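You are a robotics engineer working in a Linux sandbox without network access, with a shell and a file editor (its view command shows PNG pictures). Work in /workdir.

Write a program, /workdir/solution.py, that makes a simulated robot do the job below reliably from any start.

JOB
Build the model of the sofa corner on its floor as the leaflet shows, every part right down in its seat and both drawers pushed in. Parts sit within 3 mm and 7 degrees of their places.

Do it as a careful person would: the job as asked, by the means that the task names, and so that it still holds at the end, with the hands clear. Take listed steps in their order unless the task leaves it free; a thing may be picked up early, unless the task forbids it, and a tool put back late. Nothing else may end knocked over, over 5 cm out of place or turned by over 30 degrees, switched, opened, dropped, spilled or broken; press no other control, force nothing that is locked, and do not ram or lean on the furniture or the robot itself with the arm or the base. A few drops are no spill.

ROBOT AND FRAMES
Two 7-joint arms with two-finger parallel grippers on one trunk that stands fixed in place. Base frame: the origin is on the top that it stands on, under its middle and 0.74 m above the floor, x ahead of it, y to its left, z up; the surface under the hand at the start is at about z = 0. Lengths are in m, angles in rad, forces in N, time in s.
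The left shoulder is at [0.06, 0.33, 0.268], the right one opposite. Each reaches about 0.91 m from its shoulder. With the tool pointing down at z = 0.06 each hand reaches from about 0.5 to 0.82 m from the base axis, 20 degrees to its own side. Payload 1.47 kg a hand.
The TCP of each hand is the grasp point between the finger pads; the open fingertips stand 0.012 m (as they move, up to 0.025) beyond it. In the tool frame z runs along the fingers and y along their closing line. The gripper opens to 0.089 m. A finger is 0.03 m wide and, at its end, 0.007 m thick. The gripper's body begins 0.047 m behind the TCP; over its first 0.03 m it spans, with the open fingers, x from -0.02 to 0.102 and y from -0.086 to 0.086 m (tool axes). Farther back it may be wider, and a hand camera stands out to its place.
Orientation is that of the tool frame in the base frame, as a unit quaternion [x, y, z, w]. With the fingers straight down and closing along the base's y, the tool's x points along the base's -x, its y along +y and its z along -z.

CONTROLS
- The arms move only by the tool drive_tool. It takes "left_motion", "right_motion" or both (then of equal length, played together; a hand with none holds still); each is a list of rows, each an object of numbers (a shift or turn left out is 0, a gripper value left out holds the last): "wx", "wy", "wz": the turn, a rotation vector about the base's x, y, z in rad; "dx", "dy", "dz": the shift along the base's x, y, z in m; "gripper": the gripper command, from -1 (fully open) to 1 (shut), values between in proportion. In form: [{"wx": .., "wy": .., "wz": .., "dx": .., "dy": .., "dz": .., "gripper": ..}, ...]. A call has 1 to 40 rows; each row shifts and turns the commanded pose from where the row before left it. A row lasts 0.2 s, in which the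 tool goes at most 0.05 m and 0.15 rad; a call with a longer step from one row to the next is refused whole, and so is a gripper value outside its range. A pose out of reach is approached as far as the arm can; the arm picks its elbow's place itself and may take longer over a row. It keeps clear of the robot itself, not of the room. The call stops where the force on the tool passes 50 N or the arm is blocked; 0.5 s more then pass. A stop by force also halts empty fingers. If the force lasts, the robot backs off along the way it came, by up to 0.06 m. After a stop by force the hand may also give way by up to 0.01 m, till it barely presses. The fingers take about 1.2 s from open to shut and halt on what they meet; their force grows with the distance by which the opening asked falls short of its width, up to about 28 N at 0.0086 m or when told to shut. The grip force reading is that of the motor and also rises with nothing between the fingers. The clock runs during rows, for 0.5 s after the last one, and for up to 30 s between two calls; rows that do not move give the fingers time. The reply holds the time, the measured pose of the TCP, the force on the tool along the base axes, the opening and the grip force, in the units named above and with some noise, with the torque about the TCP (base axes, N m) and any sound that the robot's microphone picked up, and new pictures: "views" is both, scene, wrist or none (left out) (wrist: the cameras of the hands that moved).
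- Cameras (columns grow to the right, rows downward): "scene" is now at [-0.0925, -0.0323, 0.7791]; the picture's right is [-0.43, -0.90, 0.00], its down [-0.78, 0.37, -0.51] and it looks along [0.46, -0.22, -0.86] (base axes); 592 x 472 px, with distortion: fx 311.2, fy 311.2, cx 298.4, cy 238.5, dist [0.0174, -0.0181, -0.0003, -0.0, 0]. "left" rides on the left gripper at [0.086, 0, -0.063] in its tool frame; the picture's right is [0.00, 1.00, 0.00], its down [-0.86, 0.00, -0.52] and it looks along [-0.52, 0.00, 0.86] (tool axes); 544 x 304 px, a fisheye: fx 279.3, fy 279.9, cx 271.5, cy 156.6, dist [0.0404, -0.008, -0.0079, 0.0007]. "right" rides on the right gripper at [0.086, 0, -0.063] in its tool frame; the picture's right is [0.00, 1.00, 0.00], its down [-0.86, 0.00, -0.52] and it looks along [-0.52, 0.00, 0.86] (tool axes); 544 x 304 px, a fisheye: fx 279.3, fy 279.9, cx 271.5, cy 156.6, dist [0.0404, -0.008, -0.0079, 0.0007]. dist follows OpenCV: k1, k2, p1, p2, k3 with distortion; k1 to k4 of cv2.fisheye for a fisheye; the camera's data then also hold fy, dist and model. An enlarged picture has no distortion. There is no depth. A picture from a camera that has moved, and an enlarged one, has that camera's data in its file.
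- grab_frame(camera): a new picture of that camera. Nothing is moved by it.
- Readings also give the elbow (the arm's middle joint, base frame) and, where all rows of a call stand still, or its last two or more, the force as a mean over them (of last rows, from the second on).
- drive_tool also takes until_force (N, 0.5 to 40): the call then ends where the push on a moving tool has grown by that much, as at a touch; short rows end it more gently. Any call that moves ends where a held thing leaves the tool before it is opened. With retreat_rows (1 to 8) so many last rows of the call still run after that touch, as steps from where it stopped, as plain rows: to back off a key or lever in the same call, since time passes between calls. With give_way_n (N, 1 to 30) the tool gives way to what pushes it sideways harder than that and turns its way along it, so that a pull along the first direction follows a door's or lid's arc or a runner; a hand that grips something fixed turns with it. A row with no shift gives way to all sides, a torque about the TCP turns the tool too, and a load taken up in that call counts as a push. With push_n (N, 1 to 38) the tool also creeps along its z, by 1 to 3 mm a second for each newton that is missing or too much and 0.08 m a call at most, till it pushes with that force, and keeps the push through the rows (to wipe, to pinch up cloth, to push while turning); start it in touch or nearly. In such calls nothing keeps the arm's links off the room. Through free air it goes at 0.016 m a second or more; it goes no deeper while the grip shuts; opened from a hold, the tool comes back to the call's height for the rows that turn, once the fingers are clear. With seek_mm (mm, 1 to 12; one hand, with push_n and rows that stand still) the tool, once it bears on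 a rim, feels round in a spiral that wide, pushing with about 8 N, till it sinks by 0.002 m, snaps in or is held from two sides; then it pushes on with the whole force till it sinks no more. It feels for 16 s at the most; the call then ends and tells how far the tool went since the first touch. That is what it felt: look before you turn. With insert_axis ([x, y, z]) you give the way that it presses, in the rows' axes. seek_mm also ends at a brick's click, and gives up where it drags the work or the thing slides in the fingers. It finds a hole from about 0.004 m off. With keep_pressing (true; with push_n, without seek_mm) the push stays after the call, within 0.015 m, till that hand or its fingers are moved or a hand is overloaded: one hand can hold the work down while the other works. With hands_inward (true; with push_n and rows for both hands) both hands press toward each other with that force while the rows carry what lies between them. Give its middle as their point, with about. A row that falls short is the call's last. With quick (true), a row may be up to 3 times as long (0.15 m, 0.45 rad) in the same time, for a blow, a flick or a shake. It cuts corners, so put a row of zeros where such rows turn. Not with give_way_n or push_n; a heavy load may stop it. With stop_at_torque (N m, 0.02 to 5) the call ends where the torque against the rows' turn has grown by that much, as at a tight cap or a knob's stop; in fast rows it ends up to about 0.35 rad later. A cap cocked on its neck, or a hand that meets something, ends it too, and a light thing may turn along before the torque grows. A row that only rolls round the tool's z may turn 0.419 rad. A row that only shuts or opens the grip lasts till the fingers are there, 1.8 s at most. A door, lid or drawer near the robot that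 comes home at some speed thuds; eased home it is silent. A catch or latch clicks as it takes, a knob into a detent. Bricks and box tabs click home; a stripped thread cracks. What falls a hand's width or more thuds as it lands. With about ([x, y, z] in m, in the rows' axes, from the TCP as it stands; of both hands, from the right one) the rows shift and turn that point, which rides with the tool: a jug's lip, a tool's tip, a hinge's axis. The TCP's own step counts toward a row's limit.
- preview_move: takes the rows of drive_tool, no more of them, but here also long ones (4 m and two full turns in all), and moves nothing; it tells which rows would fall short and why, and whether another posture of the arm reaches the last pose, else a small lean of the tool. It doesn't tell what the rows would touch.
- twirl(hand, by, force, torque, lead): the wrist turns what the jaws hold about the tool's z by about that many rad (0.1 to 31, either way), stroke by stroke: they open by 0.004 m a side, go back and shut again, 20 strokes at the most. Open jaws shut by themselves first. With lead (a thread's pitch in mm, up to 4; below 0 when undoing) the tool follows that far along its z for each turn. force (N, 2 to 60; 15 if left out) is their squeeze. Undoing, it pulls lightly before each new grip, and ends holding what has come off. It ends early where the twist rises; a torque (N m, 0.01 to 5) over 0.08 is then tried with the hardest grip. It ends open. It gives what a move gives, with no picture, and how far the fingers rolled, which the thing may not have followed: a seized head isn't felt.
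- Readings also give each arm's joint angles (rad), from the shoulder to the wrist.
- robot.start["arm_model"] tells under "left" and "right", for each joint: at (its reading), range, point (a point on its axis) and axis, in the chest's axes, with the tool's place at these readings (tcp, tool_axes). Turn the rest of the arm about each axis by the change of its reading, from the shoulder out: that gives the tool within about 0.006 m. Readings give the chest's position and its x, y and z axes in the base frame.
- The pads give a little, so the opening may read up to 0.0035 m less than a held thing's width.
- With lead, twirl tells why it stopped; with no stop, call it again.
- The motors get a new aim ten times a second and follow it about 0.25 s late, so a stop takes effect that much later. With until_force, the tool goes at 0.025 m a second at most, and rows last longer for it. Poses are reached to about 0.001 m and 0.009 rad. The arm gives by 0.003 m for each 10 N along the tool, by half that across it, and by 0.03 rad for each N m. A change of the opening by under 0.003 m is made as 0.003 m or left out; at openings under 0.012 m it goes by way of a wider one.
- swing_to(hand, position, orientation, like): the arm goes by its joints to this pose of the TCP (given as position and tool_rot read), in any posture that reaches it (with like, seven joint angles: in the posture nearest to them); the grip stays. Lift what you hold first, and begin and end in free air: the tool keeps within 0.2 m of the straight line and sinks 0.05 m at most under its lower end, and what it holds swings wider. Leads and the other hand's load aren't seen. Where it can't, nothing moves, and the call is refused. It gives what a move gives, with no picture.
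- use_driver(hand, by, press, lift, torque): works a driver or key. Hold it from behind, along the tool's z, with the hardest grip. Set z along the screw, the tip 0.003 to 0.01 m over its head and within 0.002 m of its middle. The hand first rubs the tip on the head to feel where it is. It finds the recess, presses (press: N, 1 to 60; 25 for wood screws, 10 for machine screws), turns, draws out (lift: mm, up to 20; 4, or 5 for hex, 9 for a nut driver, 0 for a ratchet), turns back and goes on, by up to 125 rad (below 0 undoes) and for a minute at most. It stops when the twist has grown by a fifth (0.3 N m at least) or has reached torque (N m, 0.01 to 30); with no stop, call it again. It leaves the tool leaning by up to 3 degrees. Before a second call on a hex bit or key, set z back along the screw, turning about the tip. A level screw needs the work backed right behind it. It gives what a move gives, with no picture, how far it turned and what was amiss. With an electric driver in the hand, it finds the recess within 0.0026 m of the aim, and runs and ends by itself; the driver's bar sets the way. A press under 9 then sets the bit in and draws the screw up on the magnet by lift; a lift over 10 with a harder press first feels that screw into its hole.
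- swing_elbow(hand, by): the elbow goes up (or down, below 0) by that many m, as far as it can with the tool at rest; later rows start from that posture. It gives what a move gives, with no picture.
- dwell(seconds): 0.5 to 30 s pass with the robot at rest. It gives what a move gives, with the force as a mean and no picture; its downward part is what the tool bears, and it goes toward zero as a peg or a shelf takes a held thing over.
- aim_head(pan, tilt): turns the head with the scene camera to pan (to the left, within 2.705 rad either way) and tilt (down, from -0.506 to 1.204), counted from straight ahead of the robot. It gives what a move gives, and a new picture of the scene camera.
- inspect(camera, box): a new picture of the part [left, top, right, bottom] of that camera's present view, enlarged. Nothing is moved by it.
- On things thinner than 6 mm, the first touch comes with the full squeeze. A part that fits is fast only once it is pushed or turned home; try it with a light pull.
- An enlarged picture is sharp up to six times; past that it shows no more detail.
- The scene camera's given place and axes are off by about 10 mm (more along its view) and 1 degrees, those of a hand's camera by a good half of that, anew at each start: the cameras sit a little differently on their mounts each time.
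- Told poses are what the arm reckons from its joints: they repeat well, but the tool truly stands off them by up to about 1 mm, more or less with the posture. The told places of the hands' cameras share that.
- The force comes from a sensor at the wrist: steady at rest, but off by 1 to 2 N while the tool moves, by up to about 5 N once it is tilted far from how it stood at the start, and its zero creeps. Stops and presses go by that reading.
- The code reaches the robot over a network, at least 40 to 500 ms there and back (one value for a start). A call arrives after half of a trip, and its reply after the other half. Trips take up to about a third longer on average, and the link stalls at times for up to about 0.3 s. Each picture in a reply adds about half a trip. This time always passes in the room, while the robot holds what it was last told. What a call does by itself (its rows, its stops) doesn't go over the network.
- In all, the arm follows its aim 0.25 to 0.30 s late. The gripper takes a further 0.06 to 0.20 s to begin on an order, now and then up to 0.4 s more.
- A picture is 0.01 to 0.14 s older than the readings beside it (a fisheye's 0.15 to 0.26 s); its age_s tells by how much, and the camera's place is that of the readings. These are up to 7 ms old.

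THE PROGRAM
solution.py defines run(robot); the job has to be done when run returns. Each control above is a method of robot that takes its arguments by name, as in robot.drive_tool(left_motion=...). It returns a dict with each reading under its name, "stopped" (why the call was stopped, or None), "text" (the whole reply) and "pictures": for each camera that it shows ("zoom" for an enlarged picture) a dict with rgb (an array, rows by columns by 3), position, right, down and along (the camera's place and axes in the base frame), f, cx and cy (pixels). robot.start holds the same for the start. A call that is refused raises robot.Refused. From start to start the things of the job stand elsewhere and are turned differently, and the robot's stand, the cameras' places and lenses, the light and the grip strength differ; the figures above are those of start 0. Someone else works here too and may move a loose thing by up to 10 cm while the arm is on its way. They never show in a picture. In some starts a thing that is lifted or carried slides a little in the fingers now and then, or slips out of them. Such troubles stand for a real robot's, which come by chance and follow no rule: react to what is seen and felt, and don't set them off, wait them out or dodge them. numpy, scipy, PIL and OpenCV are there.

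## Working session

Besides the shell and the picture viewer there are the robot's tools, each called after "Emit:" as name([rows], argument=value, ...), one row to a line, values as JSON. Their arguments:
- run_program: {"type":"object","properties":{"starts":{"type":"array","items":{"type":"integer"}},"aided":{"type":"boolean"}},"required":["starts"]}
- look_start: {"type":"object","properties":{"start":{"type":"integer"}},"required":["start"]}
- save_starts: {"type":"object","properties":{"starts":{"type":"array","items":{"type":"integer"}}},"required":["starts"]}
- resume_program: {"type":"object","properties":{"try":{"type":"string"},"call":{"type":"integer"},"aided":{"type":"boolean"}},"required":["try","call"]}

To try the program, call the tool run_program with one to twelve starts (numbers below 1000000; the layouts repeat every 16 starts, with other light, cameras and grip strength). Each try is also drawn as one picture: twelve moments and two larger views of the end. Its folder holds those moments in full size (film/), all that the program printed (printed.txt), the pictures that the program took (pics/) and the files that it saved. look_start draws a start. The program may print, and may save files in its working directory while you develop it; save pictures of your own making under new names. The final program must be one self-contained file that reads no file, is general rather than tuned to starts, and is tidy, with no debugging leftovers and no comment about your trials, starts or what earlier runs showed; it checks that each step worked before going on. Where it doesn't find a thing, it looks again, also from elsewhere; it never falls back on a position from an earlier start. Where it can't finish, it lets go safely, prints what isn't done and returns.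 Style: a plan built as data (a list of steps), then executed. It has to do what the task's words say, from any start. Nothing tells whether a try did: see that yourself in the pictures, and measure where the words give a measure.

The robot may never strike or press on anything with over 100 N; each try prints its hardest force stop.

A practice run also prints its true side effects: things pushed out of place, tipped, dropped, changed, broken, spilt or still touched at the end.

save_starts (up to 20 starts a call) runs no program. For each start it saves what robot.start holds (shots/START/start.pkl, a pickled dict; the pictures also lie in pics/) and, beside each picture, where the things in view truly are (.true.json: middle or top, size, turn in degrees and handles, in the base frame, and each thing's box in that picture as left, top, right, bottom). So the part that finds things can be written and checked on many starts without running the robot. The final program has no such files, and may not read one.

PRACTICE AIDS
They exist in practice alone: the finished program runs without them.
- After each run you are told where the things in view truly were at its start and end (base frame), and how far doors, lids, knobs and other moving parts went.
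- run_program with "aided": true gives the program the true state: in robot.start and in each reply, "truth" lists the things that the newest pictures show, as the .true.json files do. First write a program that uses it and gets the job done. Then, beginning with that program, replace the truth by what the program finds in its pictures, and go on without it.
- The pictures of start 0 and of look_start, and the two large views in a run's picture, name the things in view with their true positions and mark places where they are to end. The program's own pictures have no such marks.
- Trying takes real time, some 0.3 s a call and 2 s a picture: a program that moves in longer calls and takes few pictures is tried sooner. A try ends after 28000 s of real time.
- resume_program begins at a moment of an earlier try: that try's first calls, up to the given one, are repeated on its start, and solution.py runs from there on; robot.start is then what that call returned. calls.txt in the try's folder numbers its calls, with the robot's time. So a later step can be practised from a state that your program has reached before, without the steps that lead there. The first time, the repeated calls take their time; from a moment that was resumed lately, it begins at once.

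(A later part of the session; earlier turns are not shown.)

```bash
cd /workdir && cat src/i_grasp.py
```

```text
# ---------------------------------------------------------------------------
# Choosing the hand, the grasp and the way for carrying a part
# ---------------------------------------------------------------------------

PAD_HALF, PAD_LENGTH = 15 * MM, 30 * MM
STEEPEST = 62 * DEG
MARGINS = {9 * MM: 0.0, 5 * MM: 0.15, 2.5 * MM: 0.5}      # how far each finger stands off the part, and the cost
LEAST_ROOM = 1.4 * MM
BERTHS = 21 * MM, 8 * MM    # the room between the hand and the robot's body: what it always allows, and what it may
REGRIP = 4.0            # the cost of one more carry


@dataclass
class Holds:
    """Ways to hold a part: tool frames in its frame, with the width gripped, the cost and a number for each orientation."""
    frames: np.ndarray
    widths: np.ndarray
    costs: np.ndarray
    groups: np.ndarray


@functools.cache
def holds_of(kind):
    found, group = [], 0
    for rank, (axis, *ranges) in enumerate(kind.grips):
        low, high = np.array(ranges).T * MM
        width, size = high[axis] - low[axis], (high - low) * (np.arange(3) != axis)
        cells = np.clip(size // MM, 1, 40).astype(int)
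        face = (np.indices(cells).reshape(3, -1).T + 0.5) / cells * size - size / 2
        area = np.prod(np.delete(size, axis))
        signs = (1,) if kind.turns == ROUND and axis != Z else BOTH
        angles = (0,) if kind.turns == ROUND and axis == Z else np.arange(0, 360, 15) * DEG
        for sign, angle in itertools.product(signs, angles):
            y = sign * np.eye(3)[axis]
            z = Rotation.from_rotvec(angle * y).apply(np.roll(y, 1))
            turn = np.c_[np.cross(y, z), y, z]
            across, _, along = (face @ turn).T
            spacing = max(4 * MM if area > 100e-6 else 2 * MM, across.max() / 10)
            shift, tip = grid((min(across.max() + 9 * MM, 0.05), spacing), (14 * MM, 2 * MM)).T
            tip = tip + 18 * MM - np.abs(size @ np.abs(z)) / 2
            touch = (np.abs(across - shift[:, None]) < PAD_HALF) & (np.abs(along - tip[:, None] + PAD_LENGTH / 2) < PAD_LENGTH / 2)
            share = touch.mean(1) * area / min(area, 420e-6)
            middle = touch @ face / np.maximum(touch.sum(1, keepdims=True), 1)
            lever = norm((middle + (low + high) / 2 - kind.shape.middle)[:, :2], axis=1)
            cost = 1.5 * np.clip(1 - share, 0, 1) + lever / 0.04 + 0.4 * np.abs(middle @ turn[:, 0] - shift) / PAD_HALF + 0.4 * rank
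            cost += 0.2 * np.abs(tip - middle @ z - 9 * MM) / PAD_LENGTH
            frames = np.tile(frame(turn=turn), (len(tip), 1, 1))
            frames[:, :3, 3] = (low + high) / 2 + np.outer(shift, turn[:, 0]) + np.outer(tip - fingertip(width), z)
            good = touch.mean(1) > min(0.5, 45e-6 / area)
            for gap in (width + 2 * MM, width + 10 * MM):
                good &= clearance(carried(frames, hand_blocks(gap)), kind.blocks, 2 * MM) > 0.4 * MM
            good &= clearance(carried(frames, hand_blocks(width)[6:]), kind.blocks, 6 * MM) > 5 * MM
            found.append((frames[good], np.full(good.sum(), width), cost[good], np.full(good.sum(), group)))
            group += 1
    return Holds(*map(np.concatenate, zip(*found)))


def spins(turns):
    count = 24 if turns == ROUND else turns
    return np.array([upright(0, 0, 0, 2 * np.pi * k / count) for k in range(count)])


def hand_room(tools, gaps, obstacles, far=8 * MM):
    """The least clearance of the hand at these frames, with the fingers at any of the gaps."""
    return np.min([clearance(carried(tools, hand_blocks(gap)), obstacles, far) for gap in gaps], 0)


def stances(tools, widths, obstacles):
    """The cost of standing at each tool frame (a row for each hold), and the best opening of the fingers there."""
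    tilt = np.arccos(np.clip(-tools[..., 2, 2], -1, 1))
    lean = np.abs(tools[..., 2, 1])
    usable = (tilt < STEEPEST) & (lean < 0.55)
    costs, openings = np.full(usable.shape, np.inf), np.zeros(usable.shape)
    for width in np.unique(widths):
        these = usable & (widths == width)[:, None]
        height, shut = hand_room(tools[these], [width], [TABLE]), hand_room(tools[these], [width], obstacles)
        for margin, price in MARGINS.items():
            gap = min(width + 2 * margin, OPEN)
            room = np.minimum(shut, hand_room(tools[these], [gap], obstacles))
            low = np.minimum(height, hand_room(tools[these], [gap], [TABLE]))
            cost = price + 1.2 * (1 - room / (8 * MM)) ** 2 + 0.6 * np.clip(1 - low / (4 * MM), 0, 1) + (1.2 * tilt + 3 * lean)[these]
            cost[np.minimum(room, low) < LEAST_ROOM] = np.inf
            openings[these] = np.where(cost < costs[these], gap, openings[these])
            costs[these] = np.minimum(cost, costs[these])
    return costs, openings


def outlook(kind, pose, turns, usable, obstacles):
    """The tool frames of the usable holds on a part at this pose, a column for each turn; their costs and openings."""
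    holds = holds_of(kind)
    tools = pose @ spins(turns) @ holds.frames[usable, None]
    return tools, *stances(tools, holds.widths[usable], obstacles)


@functools.cache
def table_holds(kind):
    """For each way that a part can rest, the holds in which it can be taken from the bare table."""
    every = np.arange(len(holds_of(kind).costs))
    return [every[np.isfinite(outlook(kind, rest, own_turns(kind), every, [])[1]).any(1)] for rest in kind.rests]


def own_turns(kind):
    """In how many turns a loose part may be taken to stand."""
    return ROUND if kind.turns == ROUND else 1


def shoving_tools(thing, way):
    """Frames of the shut hand with its tip on a flat thing's top or on the ground behind the thing; and their costs."""
    low, high = thing.corners[:, 2].min(), thing.corners[:, 2].max()
    rear = thing.middle - way * ((thing.middle - thing.corners) @ way).max()
    points = [(*(rear - back * MM * way)[:2], low) for back in (11, 20)]
    points += [(*thing.middle[:2], high)] * bool(high - low < 0.7 * np.median(thing.kind.shape.high - thing.kind.shape.low))
    stands = list(itertools.product(points, np.arange(0, 360, 30) * DEG, (0, -0.35, 0.35, -0.6, 0.7, 1.0)))
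    tools = np.array([pointing_down(point, yaw, tilt) @ frame((16 * MM * np.sign(tilt), 0, -fingertip(0))) for point, yaw, tilt in stands])
    clear = hand_room(raised(tools, 3 * MM), [0.0], thing.blocks) > 2 * MM
    return tools[clear], np.array([abs(tilt) + 0.5 * (point[2] == low) for point, _, tilt in stands])[clear]


@dataclass
class Target:
    """Where a part is to go: its pose, the way of its last straight move, and in how many turns it may stand there."""
    pose: np.ndarray
    turns: int
    entry: np.ndarray


@dataclass
class Carry:
    arm: Arm
    thing: Thing
    width: float
    spin: np.ndarray        # how a round thing is taken to be turned where it stands
    hold: np.ndarray        # the tool in the thing's frame
    opening: float
    look: float             # how far above the grasp the hand stops to look
    landing: np.ndarray     # the thing's pose at the end
    standoff: np.ndarray    # from there to where the carrying ends
    release: float
    origin: np.ndarray = None   # where the thing was taken from

    @property
    def grasp(self):
        return self.thing.pose @ self.spin @ self.hold

    @property
    def stances(self):
        """The arm and its tool frame at the two ends."""
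        return [(self.arm, self.grasp), (self.arm, self.landing @ self.hold)]


class Planner:
    def __init__(self, room, mover):
        self.room, self.mover = room, mover
        self.failures, self.used_places, self.berth = [], set(), BERTHS[0]

    def begin(self, bold=False):
        """Forget what has been tried. A bold planner also tries grasps close to the robot's body."""
        self.failures, self.used_places, self.berth = [], set(), BERTHS[bold]

    def misgivings(self, arm, tools):
        """The cost of standing near where this arm has failed; twice in much the same way, or often, rules it out."""
        total = np.zeros(len(tools))
        for failed in (tool for who, tool in self.failures if who is arm):
            angle = np.arccos(np.clip((np.einsum("nij,ij->n", tools[:, :3, :3], failed[:3, :3]) - 1) / 2, -1, 1))
            total += np.exp(-(norm(tools[:, :3, 3] - failed[:3, 3], axis=1) / 0.08) ** 4) * (0.22 + 0.5 * np.exp(-(angle / 0.5) ** 2))
        return np.where(total < 1, 4 * total, np.inf)

    def reach_costs(self, arm, tools, costs, openings, groups):
        """The costs of these stances with what is awkward in them for this arm, and its last joint's angle."""
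        costs, obstacles = costs.copy(), self.mover.obstacles(arm)
        for gap in np.unique(openings[np.isfinite(costs)]):
            these = np.isfinite(costs) & (openings == gap)
            room = hand_room(tools[these], [gap], self.mover.robot_blocks(arm), 0.03)
            costs[these] += np.where(room > self.berth, np.interp(room, (0, BERTHS[0], 0.03), (12, 1, 0)), np.inf)
            costs[these] += self.misgivings(arm, tools[these])
        result, roll = np.full(costs.shape, np.inf), np.zeros(costs.shape)
        cells = [(rows, rows[costs[rows, column].argmin()], column) for rows in (np.flatnonzero(groups == g) for g in np.unique(groups))
                 for column in range(costs.shape[1]) if np.isfinite(costs[rows, column]).any()]
        if cells:
            goals = np.array([tools[row, column] for _, row, column in cells])
            q, miss = arm.chain.solve(goals, arm.chain.above(goals), 14)
            room = self.mover.arm_room(arm, q, obstacles)
            reach = norm(arm.chain.forward(q)[1][:, 4] - arm.chain.points[0], axis=1)
            cost = np.clip(1 - room / 0.02, 0, 1) + np.clip(reach - 0.5, 0, 1) / 0.2 + 0.1 * np.abs(q[:, 6]) + 0.15 * arm.parked
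            for (rows, _, column), c, angle in zip(cells, np.where((miss < 1 * MM) & (room >= 0), cost, np.inf), q[:, 6]):
                result[rows, column], roll[rows, column] = c, angle
        return costs + result, roll

    def standoff(self, thing, target):
        """The shortest step back from the target that leaves the thing clear of everything."""
        obstacles = self.room.blocks([thing])
        for more in np.arange(12, 120, 4) * MM:
            step = -target.entry - more * unit(target.entry)
            if clearance(carried(shifted(target.pose, step), thing.kind.bulk), obstacles) > 6 * MM:
                break
        return step

    def options(self, thing, target):
        """The grasps that suit both ends, best first."""
        kind, holds, obstacles = thing.kind, holds_of(thing.kind), self.room.blocks([thing])[1:]
        usable = np.arange(len(holds.costs))
        picks, pick_costs, openings = outlook(kind, thing.pose, own_turns(kind), usable, obstacles)
        usable = usable[np.isfinite(pick_costs).any(1)]
        places, place_costs, releases = outlook(kind, target.pose, target.turns, usable, obstacles)
        picks, pick_costs, openings, groups = picks[usable], pick_costs[usable], openings[usable], holds.groups[usable]
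        pick_costs[np.isinf(place_costs).all(1)] = np.inf
        open_ones = np.isfinite(pick_costs)
        sight_lines = capsule(picks[open_ones, :3] @ (*CAMERA_PLACE, 1), thing.middle, 0.0)
        pick_costs[open_ones] += 1.5 * (clearance(sight_lines[:, None], obstacles, 4 * MM) < 3 * MM)
        place_costs += 1.0 * np.clip(places[..., :3, 0] @ unit(target.entry) * (target.entry[2] == 0), 0, 1)
        standoff, found = self.standoff(thing, target), []
        for arm in self.mover.working_arms:
            pick, pick_roll = self.reach_costs(arm, picks, pick_costs, openings, groups)
            place, place_roll = self.reach_costs(arm, places, place_costs, releases, groups)
            for rows in (np.flatnonzero(groups == group) for group in np.unique(groups)):
                total = ((holds.costs[usable[rows], None] + pick[rows])[:, :, None] + place[rows, None]
                         + 0.1 * np.abs(pick_roll[rows, :, None] - place_roll[rows, None]))
                found += [(total[:, i, j].min(), arm, rows[total[:, i, j].argmin()], i, j) for i, j in np.argwhere(np.isfinite(total).any(0))]
        for _, arm, row, i, j in sorted(found, key=lambda option: option[0]):
            yield Carry(arm, thing, holds.widths[usable[row]], spins(own_turns(kind))[i], holds.frames[usable[row]],
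                        openings[row, i], 0.0, target.pose @ spins(target.turns)[j], standoff, releases[row, j])

    def carry(self, thing, target, tries=14):
        """A way to take the thing to the target in one grasp, or None."""
        barred = set()
        for carry in self.options(thing, target):
            ends = [(end, arm, carry.width, *np.round(tool[:3, :3].ravel() * 6)) for end, (arm, tool) in enumerate(carry.stances)]
            if barred.isdisjoint(ends):
                q = self.reach_grasp(carry)
                if q is not None and self.reach_landing(carry, q):
                    return carry
                barred.add(ends[q is not None])
                if len(barred) >= tries:
                    break
        return None

    def reach_grasp(self, carry):
        """The arm's posture at the grasp if it gets there, by way of a halt above it."""
        arm, grasp = carry.arm, carry.grasp
        tips = apply(grasp, (0, 0, fingertip(carry.opening)))[2]
        for above in (0.035, 0.06, 0.02, 0.1):
            carry.look = carry.thing.corners[:, 2].max() + above - tips
            for _, q in self.mover.approaches(arm, raised(grasp, carry.look), carry.opening)[:1]:
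                return self.mover.line(arm, raised(grasp, carry.look), q, grasp)
        return None

    def reach_landing(self, carry, q):
        place = carry.landing @ carry.hold
        hover = shifted(place, carry.standoff)
        routes = self.mover.routes(carry.arm, carry.grasp, q, hover, carry.width, (carry.thing, inv(carry.hold)))
        return any(self.mover.line(carry.arm, hover, q, place) is not None for _, q in routes[:2])

    def free_spots(self, thing, near):
        """Points on the bare table with room round them, those near a point first."""
        spots = grid((0.24, 0.03), (0.6, 0.03), (0, 1)) + (0.34, 0, 0)
        posts = capsule(spots, spots + 0.15 * UP, thing.kind.shape.radius)[:, None]
        room = clearance(posts, self.room.blocks([thing])[1:], 0.09)
        chosen = []
        for index in np.argsort(norm(spots - near, axis=1) - 5 * room):
            if len(chosen) < 4 and room[index] > 0.01 and all(norm(spots[index] - other) > 0.1 for other in chosen):
                chosen.append(spots[index])
        return chosen

    def prospects(self, thing, pose, turns, usable):
        """The cost of each arm's taking the thing in each hold at this pose, the hold's own cost halved."""
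        holds = holds_of(thing.kind)
        tools, costs, openings = outlook(thing.kind, pose, turns, usable, self.room.blocks([thing])[1:])
        result = np.full((len(self.mover.working_arms), len(holds.costs)), np.inf, np.float32)
        for row, arm in zip(result, self.mover.working_arms):
            row[usable] = self.reach_costs(arm, tools, costs, openings, holds.groups[usable])[0].min(1)
        return (result + holds.costs / 2).ravel()

    def stopovers(self, thing, target, rest_count):
        """Places on the table by way of which the thing gets to the target, best first; and which lead straight there."""
        kind, turns = thing.kind, own_turns(thing.kind)
        every = np.arange(len(holds_of(kind).costs))
        here, goal = self.prospects(thing, thing.pose, turns, every), self.prospects(thing, target.pose, target.turns, every)
        between = np.array([0.42, np.clip((thing.middle[1] + target.pose[1, 3]) / 2, -0.2, 0.2), 0])
        places, costs = [], []
        for spot, rest in itertools.product(self.free_spots(thing, between), range(rest_count)):
            model = Thing(kind, kind.rests[rest])
            for yaw in (0,) if spins_freely(model) else np.array((-90, 0, 90, 180)) * DEG:
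                pose = upright(*spot, yaw) @ model.pose
                if tuple(np.round(pose.ravel(), 2)) not in self.used_places:
                    places.append(Target(pose, turns, -2 * MM * UP))
                    costs.append(self.prospects(thing, pose, turns, table_holds(kind)[rest]) + 0.2 * (rest > len(kind.falls)))
        costs = np.reshape(costs, (len(places), len(here)))
        direct = to_go = (costs + goal).min(1)
        links = np.array([(costs + other).min(1) for other in costs]) + REGRIP
        for _ in range(3 * bool(places)):
            to_go = np.minimum(to_go, (links + to_go).min(1))
        total = (costs + here).min(1) + to_go
        return [(places[k], to_go[k] == direct[k]) for k in np.argsort(total)[:np.isfinite(total).sum()]]

    def could_go_on(self, thing, place, target):
        """Whether the thing could be taken to the target from another place."""
        pose, thing.pose = thing.pose, place.pose
        try:
            return self.carry(thing, target, 4) is not None
        finally:
            thing.pose = pose

    def detour(self, thing, target):
        """A carry to a free place from which the target is easier to reach, or None."""
        for rest_count in (1, len(thing.kind.rests))[int(thing.pose[2, 2] < 0.9):]:
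            for place, direct in self.stopovers(thing, target, rest_count)[:8]:
                carry = self.carry(thing, place, 4)
                if carry and (not direct or self.could_go_on(thing, place, target)):
                    self.used_places.add(tuple(np.round(place.pose.ravel(), 2)))
                    return carry
        return None

    def sweeps(self, thing):
        """The short, free ways over its support after which the thing can be gripped, best first, as frames along each."""
        holds, obstacles = holds_of(thing.kind), self.room.blocks([thing])[1:]
        steps = grid((0.06, 0.015), (0.06, 0.015), (0, 1))
        sweeps = np.array([[frame(share * step) for share in np.linspace(0, 1, 6)] for step in steps if norm(step) > 0.02])
        gaps = clearance(carried(sweeps @ raised(thing.pose, 2 * MM), thing.kind.bulk), obstacles)
        sweeps = sweeps[(gaps >= np.minimum(gaps[:, :1] - 0.2 * MM, 4 * MM)).all(1)]
        usable = np.flatnonzero(np.isfinite(outlook(thing.kind, thing.pose, 1, slice(None), [])[1]))
        usable = usable[::1 + len(usable) // 300]
        tools = sweeps[:, -1] @ thing.pose @ holds.frames[usable, None]
        costs = stances(tools, holds.widths[usable], obstacles)[0] + holds.costs[usable, None]
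        costs += 60 * (0.06 - hand_room(tools, [OPEN / 2], [*TRUNK, *(arm.chain.column for arm in self.mover.rig.arms)], 0.06))
        costs = costs.min(0, initial=np.inf) + 10 * norm(sweeps[:, -1, :3, 3], axis=1)
        return sweeps[np.argsort(costs)[:np.isfinite(costs).sum()]]

    def shove(self, thing):
        """A way to shift the thing with the shut fingers to where the hand has more room, or None."""
        obstacles = self.room.blocks([thing])[1:]
        for sweep in self.sweeps(thing)[:12]:
            tools, costs = shoving_tools(thing, unit(sweep[-1, :3, 3]))
            room = hand_room(raised(sweep[:, None] @ tools, 4 * MM), [0.0], obstacles).min(0)
            costs = np.where(room > 2.5 * MM, costs - room / (8 * MM), np.inf)
            ends, found = np.stack([tools, sweep[-1] @ tools], 1), []
            for arm in self.mover.working_arms:
                total = self.reach_costs(arm, ends, np.c_[costs, costs], np.zeros(ends.shape[:2]), np.arange(len(ends)))[0].sum(1)
                found += [(cost, arm, tool) for cost, tool in zip(total, tools) if cost < np.inf]
            for _, arm, tool in sorted(found, key=lambda option: option[0])[:5]:
                carry = Carry(arm, thing, 0.0, np.eye(4), inv(thing.pose) @ tool, 0.0, 0.0, sweep[-1] @ thing.pose, 0 * UP, 0.0)
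                q = self.reach_grasp(carry)
                if q is not None and self.mover.line(arm, tool, q, sweep[-1] @ tool) is not None:
                    return carry
        return None
```

```bash
cd /workdir && cat src/j_work.py; cat dev/x7.py dev/x10.py
```

```text
# ---------------------------------------------------------------------------
# Picking up, carrying and seating
# ---------------------------------------------------------------------------

TOUCH = 5.0             # N
CREEP = 1.2 * MM        # a row's length where a touch is expected
LOW_HOVER = 7 * MM      # how far before the mouth of the seat the last picture is taken
SEATED = 1.5 * MM       # how far short of the end of its way a part may stop
SURE = 0.72             # the least match of a part that is where it is thought to be


def refit_held(view, kind, hold, cover):
    """The tool's frame in the held part's as a picture shows it, with the part where it was or slid in the fingers."""
    down = -view.tool[2, :3]
    axes = frame(turn=np.c_[np.cross((0, 1, 0), down), (0, 1, 0), down]) @ frame((0, 0, 0.015))

    def pose(x):
        return axes @ twist(x) @ inv(axes) @ inv(hold)

    def place(v, x):
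        return inv(v.T) @ v.tool @ pose(x)

    still = fit([view], kind.shape, place, np.zeros(6), np.array([0.3, 0.4, 0.3, 4, 6, 8]) * MM, cover, widths=(0.7, 0.4, 0.3))
    steps = grid((0, 1), (0, 1), (0.01, 0.001), (0, 1), (0.2, 0.02), (0, 1)) + (0, 0, 0.007, 0, 0, 0)
    moved = fit([view], kind.shape, place, np.zeros(6), np.array([0.5, 0.4, 8, 6, 150, 10]) * MM, cover,
                (steps, 0.018 + 0.2 * kind.shape.radius, 0.6 * MM))
    found = moved if moved.match > still.match + 0.08 else still
    say("held", kind.name, "still", still.x * 1e3, still.match, "moved", moved.x * 1e3, moved.match)
    return inv(pose(found.x)), found


def holding(carry):
    return abs(carry.arm.gap - carry.width + 1.5 * MM) < 3.5 * MM


def check_hold(carry):
    """Note where the carried part is now; raises Lost if it has left the fingers."""
    carry.thing.pose = carry.arm.tool @ inv(carry.hold)
    if not holding(carry) or "left the tool" in (carry.arm.rig.reading["stopped"] or ""):
        say("slip", carry.arm.gap * 1e3, carry.arm.rig.reading["stopped"], carry.thing.middle * 1e3)
        raise Lost(carry.thing, "slipped out of the fingers")


class Blocked(Trouble):
    """A carry can't be done in the way planned."""

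    def __init__(self, carry, what, blame):
        super().__init__(f"the {carry.arm.name} hand can't {what} the {carry.thing.kind.name} that way", blame)


class Worker:
    """Does the handling of one part at a time."""

    def __init__(self, room, mover):
        self.room, self.mover = room, mover
        self.carry = None       # the carry under way, from shutting the fingers to opening them
        self.faint = []         # things as they fitted a close picture only poorly

    def free_hand(self):
        """Put back what a hand still holds after a mishap."""
        carry, self.carry = self.carry, None
        if carry and holding(carry):
            check_hold(carry)
            self.put_back(carry)

    def look_at(self, arm, thing):
        """Set the pose of a loose thing right from a picture close by; False if the picture doesn't bear it out."""
        view = arm.picture(thing.middle, thing.kind.shape.radius + 0.035)
        found, result = refit(thing, [view], self.room.cover([thing]), 8 * MM, 10 * DEG)
        say("look", thing.kind.name, (found.middle - thing.middle) * 1e3, yaw_of(found.pose @ inv(thing.pose)) / DEG, result.match, result.seen)
        show("look", view, [found])
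        repeats = sum(other.kind is thing.kind and alike(other, found, 4 * MM, 10 * DEG) for other in self.faint)
        if result.match < SURE - 0.1 * min(repeats, 2):
            self.faint.append(found)
            return False
        thing.pose = found.pose
        return True

    def approach(self, carry):
        try:
            arrived = self.mover.visit(carry.arm, raised(carry.grasp, carry.look), carry.opening)
        except Trouble as trouble:
            print(f"On the way to the {carry.thing.kind.name}: {trouble}.")
            arrived = False
        if not arrived:
            raise Blocked(carry, "reach", carry.stances[:1])

    def pick(self, carry):
        """Take hold of the part from above it; its hold in the carry is then the measured one."""
        arm, thing, planned = carry.arm, carry.thing, carry.grasp
        if not self.look_at(arm, thing):
            raise Lost(thing, "is not where it was seen", carry.stances[:1])
        gaps = carry.width, carry.opening
        for other in self.room.things:
            if other.kind.grips and other is not thing and not other.seated and hand_room(carry.grasp[None], gaps, other.blocks)[0] < 6 * MM:
                self.look_at(arm, other)
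        change = step_between(planned, carry.grasp)
        if norm(change[:3]) > 0.012 or norm(change[3:]) > 0.25 or hand_room(carry.grasp[None], gaps, self.room.blocks([thing]))[0] < 1 * MM:
            raise Trouble(f"the {thing.kind.name} needs another grasp")
        if not arm.can_follow([raised(carry.grasp, carry.look - 0.012), carry.grasp]):
            raise Blocked(carry, "reach", carry.stances[:1])
        arm.drive(raised(carry.grasp, carry.look - 0.012), rest=0)
        if arm.drive(carry.grasp, pace=0.005, until_force=TOUCH) and norm(step_between(carry.grasp, arm.tool)[:3]) > 1.5 * MM:
            say("stopped", step_between(carry.grasp, arm.tool) * 1e3, arm.force, arm.read("ft_torque"))
            arm.drive(raised(carry.grasp, carry.look))
            raise Lost(thing, "could not be reached without a touch", carry.stances[:1])
        thing.pose, carry.spin = thing.pose @ carry.spin, np.eye(4)
        self.grip(carry)

    def shove(self, carry):
        """Bear on the part's top or on the ground behind it with the shut fingers, and move them along."""
        arm, start, end = carry.arm, carry.grasp, carry.landing @ carry.hold
        if not arm.can_follow([start, end]):
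            raise Blocked(carry, "reach", carry.stances[:1])
        arm.drive(raised(start, 0.01), pace=0.02, rest=0, until_force=TOUCH)
        if arm.drive(raised(start, -0.01), pace=2 * MM, rest=0, until_force=3.0):
            arm.drive(shifted(arm.aim, end[:3, 3] - start[:3, 3]), pace=3 * MM, push_n=5)
            carry.thing.pose = carry.landing
        arm.drive(raised(arm.aim, carry.look), pace=0.015)

    def grip(self, carry):
        """Shut the fingers, and measure how the part sits in them."""
        arm, thing = carry.arm, carry.thing
        arm.set_gap(0.0)
        view = arm.picture(thing.middle, thing.kind.shape.radius + 0.008)
        found, result = refit(thing, [view], self.room.cover([thing]), 3 * MM, 4 * DEG)
        say("grip", arm.gap * 1e3, carry.width * 1e3, (inv(arm.tool) @ np.r_[found.middle - thing.middle, 0])[:3] * 1e3, yaw_of(found.pose @ inv(thing.pose)) / DEG, result.match, result.seen)
        show("grip", view, [found])
        if result.seen < 0.15:
            found.pose = view.tool @ inv(carry.hold)
        if not holding(carry) or (result.seen >= 0.15 and result.match < 0.45):
            self.let_go(arm, min(max(carry.opening, arm.gap + 8 * MM), OPEN), carry.look * UP)
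            raise Lost(thing, "could not be gripped", carry.stances[:1])
        thing.pose, carry.origin, carry.hold = found.pose, found.pose, inv(found.pose) @ view.tool
        self.carry = carry

    def let_go(self, arm, gap, away):
        arm.set_gap(gap)
        self.carry = None
        arm.drive(shifted(arm.aim, away), pace=0.015)

    def transport(self, carry, pose):
        """Carry the part to a pose; False if there is no way."""
        try:
            arrived = self.mover.go(carry.arm, pose @ carry.hold, carry.width, (carry.thing, inv(carry.hold)))
        except Trouble as trouble:
            print(f"On the way with the {carry.thing.kind.name}: {trouble}.")
            arrived = False
        check_hold(carry)
        return arrived

    def bring(self, carry):
        """Carry the part to just before its landing."""
        stances = carry.stances
        if not self.transport(carry, shifted(carry.landing, carry.standoff)):
            raise Blocked(carry, "carry", stances)

    def put_back(self, carry):
        """Stand the part where it was taken from or, if there is no way there, on what is under it."""
        if norm(carry.thing.pose[:3, 3] - carry.origin[:3, 3]) < 3 * MM or self.transport(carry, raised(carry.origin, 0.02)):
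            self.set_down(carry, carry.origin, carry.opening)
        else:
            self.set_down(carry, raised(carry.thing.pose, -carry.thing.corners[:, 2].min()), carry.opening)
            raise Lost(carry.thing, "had to be left on the way")

    def set_down(self, carry, pose, release):
        """Lower the carried part from above a pose till it touches, and let go."""
        arm, thing = carry.arm, carry.thing
        view = arm.picture(thing.middle, thing.kind.shape.radius + 0.02)
        carry.hold, _ = refit_held(view, thing.kind, carry.hold, ())
        goal = pose @ carry.hold
        if not arm.drive(raised(goal, 4 * MM), pace=0.005, until_force=TOUCH):
            arm.drive(raised(goal, -3 * MM), pace=CREEP, rest=0, until_force=3.0)
        check_hold(carry)
        say("set down", step_between(goal, arm.tool) * 1e3)
        thing.pose = pose
        self.let_go(arm, release, 0.04 * UP)

    def sight(self, view, thing, carrier):
        """The carrier's pose as this view shows it, where the camera's own errors are those for the part."""
        floor = self.room.floor
        seen, r1 = fit_freely(view, LANDMARKS, floor.pose, np.array([1.5, 1.5, 0.7, 2, 2, 4]) * MM, (1.2, 0.7, 0.4, 0.3), self.room.cover([floor]))
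        error = seen @ inv(floor.pose)
        say("floor", r1.x * 1e3, r1.spread[:3] * 1e3, r1.match, r1.seen)
        if carrier is not floor:
            cover = [(shape, error @ pose) for shape, pose in self.room.cover([carrier, thing])] + [(thing.kind.shape, thing.pose)]
            slack = np.array([1.5, 1.5, 0.4, 2, 2, 1e-3 if carrier.kind.turns == ROUND else 10]) * MM
            seen, r2 = fit_freely(view, carrier.kind.shape, error @ carrier.pose, slack, (1.2, 0.7, 0.4, 0.3), cover)
            say("carrier", r2.x * 1e3, r2.spread[:3] * 1e3, r2.match, r2.seen)
        return seen

    def sight_seat(self, carry, carrier):
        """The tool frame at which the held part is in its seat, from a picture of both."""
        arm, thing = carry.arm, carry.thing
        check_hold(carry)
        view = arm.picture(carry.landing[:3, 3], 0.11)
        carry.hold, _ = refit_held(view, thing.kind, carry.hold, self.room.cover([thing]))
        thing.pose = view.tool @ inv(carry.hold)
        seen = self.sight(view, thing, carrier)
        show("seat", view, [thing, Thing(carrier.kind, seen)])
        return seen @ inv(carrier.pose) @ carry.landing @ carry.hold

    def insert(self, carry, carrier, entry):
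        """Move the carried part home in its seat; False if it doesn't go in."""
        arm, way = carry.arm, unit(entry)
        goal = self.sight_seat(carry, carrier)
        if norm(carry.standoff) > norm(entry) + LOW_HOVER + 6 * MM:
            arm.drive(shifted(goal, carry.standoff + 3 * MM * way), rest=0)
            arm.drive(shifted(goal, -entry - LOW_HOVER * way), pace=0.005, rest=2, until_force=TOUCH)
            goal = self.sight_seat(carry, carrier)
        for feel in (False, False, True, True):
            arm.drive(shifted(goal, -entry - 6 * MM * way), shifted(goal, -entry - 2.5 * MM * way), rest=1)
            check_hold(carry)
            stopped = arm.drive(shifted(goal, 3 * MM * way), pace=CREEP, rest=0, until_force=TOUCH)
            check_hold(carry)
            say("insert", bool(stopped), "short", (goal[:3, 3] - arm.tool[:3, 3]) @ way * 1e3, "off", step_between(goal, arm.tool) * 1e3, arm.force)
            short = (goal[:3, 3] - arm.tool[:3, 3]) @ way
            if short > SEATED and (feel or short < norm(entry) - 3.5 * MM):
                arm.play([{}] * 2, push_n=10, seek_mm=3, insert_axis=way.tolist())
                check_hold(carry)
                say("seek", step_between(goal, arm.tool) * 1e3, arm.rig.reading["stopped"], arm.rig.reading["text"][-300:].replace("\n", "|"))
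            short = (goal[:3, 3] - arm.tool[:3, 3]) @ way
            if short < SEATED:
                return True
            arm.drive(shifted(arm.aim, -(max(norm(entry) - short, 0) + 5 * MM) * way), pace=0.004, rest=2)
            goal = self.sight_seat(carry, carrier)
        return False

    def seat(self, carry, carrier, entry):
        """Put the carried part home and let go; its pose is then the one that a last picture shows."""
        arm, thing = carry.arm, carry.thing
        if not self.insert(carry, carrier, entry):
            arm.drive(shifted(carry.landing, carry.standoff) @ carry.hold, pace=0.01)
            thing.doubt = True
            raise Blocked(carry, "seat", carry.stances[1:])
        thing.pose = carry.landing
        self.let_go(arm, carry.release, -0.012 * unit(entry))
        arm.drive(raised(arm.aim, 0.04), rest=2)
        view = arm.picture(thing.middle, max(thing.kind.shape.radius + 0.03, 0.09))
        error = self.sight(view, thing, self.room.floor) @ inv(self.room.floor.pose)
        cover = [(shape, error @ pose) for shape, pose in self.room.cover([thing])]
        slack = np.array([2, 2, 1, 20, 20, 1e-3 if thing.kind.turns == ROUND else 20]) * MM
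        pose, result = fit_freely(view, thing.kind.shape, error @ carry.landing, slack, (1.5, 1, 0.6, 0.4), cover)
        say("after", result.x * 1e3, result.match, result.seen)
        show("after", view, [Thing(thing.kind, pose)])
        if result.match < 0.55 or result.seen < 0.05 or norm(result.x[:3]) > 2 * MM:
            raise Lost(thing, "is not to be seen in its seat")
        thing.pose = inv(error) @ pose
import pickle,time,base64,zlib
LOG=[]
np.set_printoptions(precision=2,suppress=True,linewidth=170)
OUT=open('log.txt','w')
def say(*a):
    OUT.write(' '.join(f'{x:.2f}' if isinstance(x,float) else str(x) for x in a)+'\n'); OUT.flush()
SHOTS=[0]; TRUTH=[None]; BUILDER=[None]
def show(tag,view,things):
    im=view.rgb[...,::-1].copy()
    for t in things:
        e=Edges(view,t.kind.shape,inv(view.T)@t.pose,0.001)
        for p,k in zip(e.pixels,e.kind): cv2.circle(im,tuple(map(int,np.round(p))),1,[(0,0,255),(255,0,0),(0,255,0)][k],-1)
    SHOTS[0]+=1; name=f's{SHOTS[0]:03d}_{tag}_{things[0].kind.name.replace(" ","") if things else ""}'
    cv2.imwrite(name+'.jpg',im[::-1,::-1])
    pickle.dump(dict(view=dict({n:x for n,x in view.__dict__.items() if n not in('cover','_smooth')},cover=[([s.corners for s in sh.solids],P) for sh,P in view.cover]),
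        things=[(t.kind.name,t.pose) for t in things],room=[(t.kind.name,t.pose) for t in ROOM[0].things],state=state_of(BUILDER[0])),open(name+'.pkl','wb'))
ROOM=[None]
T0=time.time()
def clock(): return round(time.time()-T0)
def describe(c):
    def tilt(T): return np.copysign(np.arccos(np.clip(-T[2,2],-1,1)),T[2,0])/DEG
    return f'{c.arm.name[0].upper()} from {(c.thing.middle*1e3).round()} w{c.width*1e3:.0f} t{tilt(c.grasp):.0f}/{tilt(c.landing@c.hold):.0f} m{(c.opening-c.width)*500:.0f}/{(c.release-c.width)*500:.0f} h{(apply(c.hold,(0,0,fingertip(c.width)))*1e3).round().astype(int).tolist()} so{norm(c.standoff)*1e3:.0f}'
def finish(b):
    fl=b.room.floor
    b.rig.turn_head(float(np.arctan2(fl.middle[1],0.45)),HEAD_TILT); v=b.rig.picture(fl.middle+0.03*UP,4)
    cv2.imwrite('final.jpg',v.rgb[...,::-1])
    pickle.dump([(t.kind.name,t.pose,t.seated) for t in b.room.things],open('room.pkl','wb'))
    say('floor pose',fl.pose[:3,3]*1e3,yaw_of(fl.pose)/DEG); print(clock(),'s')
def state_of(b):
    R=b.room
    return dict(things=[(t.kind.name,t.pose,t.seated,t.doubt,t.fallen) for t in R.things],fixtures=R.fixtures,bounds=R.bounds,wall=R.wall,sides=R.sides,
        done={n:R.things.index(t) for n,t in b.done.items() if t in R.things},lost=[R.things.index(t) for t in b.lost if t in R.things],
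        arms=[(a.fix,a.table_tint,a.offsets[:40],a.mount,a.parked) for a in b.rig.arms],head=(b.rig.head_fix,b.rig.table_tint),time=b.rig.reading['time_s'],truth=TRUTH[0])
def restore(b,s):
    kinds={k.name:k for k in list(globals().values()) if isinstance(k,Kind)}; R=b.room
    R.things[:]=[Thing(kinds[k],*more) for k,*more in s['things']]
    R.fixtures,R.bounds,R.wall,R.sides=s['fixtures'],s['bounds'],s['wall'],s['sides']
    b.done={n:R.things[i] for n,i in s['done'].items()}; b.lost=[R.things[i] for i in s['lost']]
    for a,x in zip(b.rig.arms,s['arms']): a.fix,a.table_tint,a.offsets,a.mount,a.parked=x
    b.rig.head_fix,b.rig.table_tint=s['head']
def mark(b,step):
    BUILDER[0]=b; t=b.rig.reading['time_s']
    say('==',step.name,'t',t,clock())
    if b.worker.carry is None: pickle.dump(state_of(b),open(f'state_{t:.1f}.pkl','wb'))
_call=Rig.call
def call(self,control,**a):
    r=_call(self,control,**a)
    if r.get('truth'): TRUTH[0]=r['truth']
    return r
Rig.call=call
_ready=Builder.get_ready
def get_ready(self):
    BUILDER[0]=self
    if 'STATE' in globals(): restore(self,pickle.loads(zlib.decompress(base64.b64decode(STATE))))
    else: _ready(self)
Builder.get_ready=get_ready
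# deliberate drops
DROPS=dict(p=0.4,window=0.0,rng=None,done=set())
_bring=Worker.bring
def bring(self,carry):
    b=BUILDER[0]; arm=carry.arm; step=CURRENT[0]
    if DROPS['rng'] is None: DROPS['rng']=np.random.default_rng(int(b.rig.robot.start['pictures']['scene']['rgb'].sum()))
    rng=DROPS['rng']; p=DROPS.get(carry.thing.kind.name,DROPS['p'])
    if step in DROPS['done'] or rng.random()>p:
        DROPS['done'].add(step); return _bring(self,carry)
    DROPS['done'].add(step)
    load=(carry.thing,inv(carry.hold)); goal=shifted(carry.landing,carry.standoff)@carry.hold
    path=next((p for p,_ in self.mover.routes(arm,arm.aim,arm.q,goal,carry.width,load)[:6] if arm.can_follow(p[1:])),None)
    if path is None: return _bring(self,carry)
    if rng.random()<0.4:
        k=int(rng.integers(10,30)); arm.drive(path[:7],path[6:k],rest=0); how=f'across {k}'
    else:
        arm.drive(raised(arm.aim,rng.uniform(0.06,0.11)),rest=0); how='lift'
    obst=self.mover.obstacles(arm,[carry.thing])
    for _ in range(8):
        a=rng.uniform(0,6.28); ang=rng.uniform(0.1,0.7)
        T=frame(arm.aim[:3,3],Rotation.from_rotvec(ang*np.array([np.cos(a),np.sin(a),0])).as_matrix()@arm.aim[:3,:3])
        if clearance(carried(T,hand_blocks(OPEN)),obst)>0.012 and clearance(carried(T@load[1],carry.thing.kind.bulk),obst)>0.004 and self.mover.line(arm,arm.aim,arm.q,T) is not None and arm.can_follow([T]):
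            arm.drive(T,rest=0); how+=f' tilt {ang/DEG:.0f}'; break
    arm.set_gap(min(carry.width+0.03,OPEN)); arm.play([{}]*3)
    say('DROP',carry.thing.kind.name,how); print('DROP',step,how)
    check_hold(carry)
Worker.bring=bring
CURRENT=[None]
_do=Builder.do
def do(self,step):
    CURRENT[0]=step.name
    needs={BASE:[LEG],TOP:[TRESTLE]}.get(step.kind,[])+[step.carrier]
    if any(s.kind in needs and s.name not in self.done for s in PLAN): return
    try: _do(self,step)
    except Unfinished as e:
        print('GAVE UP',step.name,e); say('GAVEUP',step.name,e); self.lost.clear()
        try: self.worker.free_hand()
        except Trouble: pass
Builder.do=do
ROUNDS=1
```

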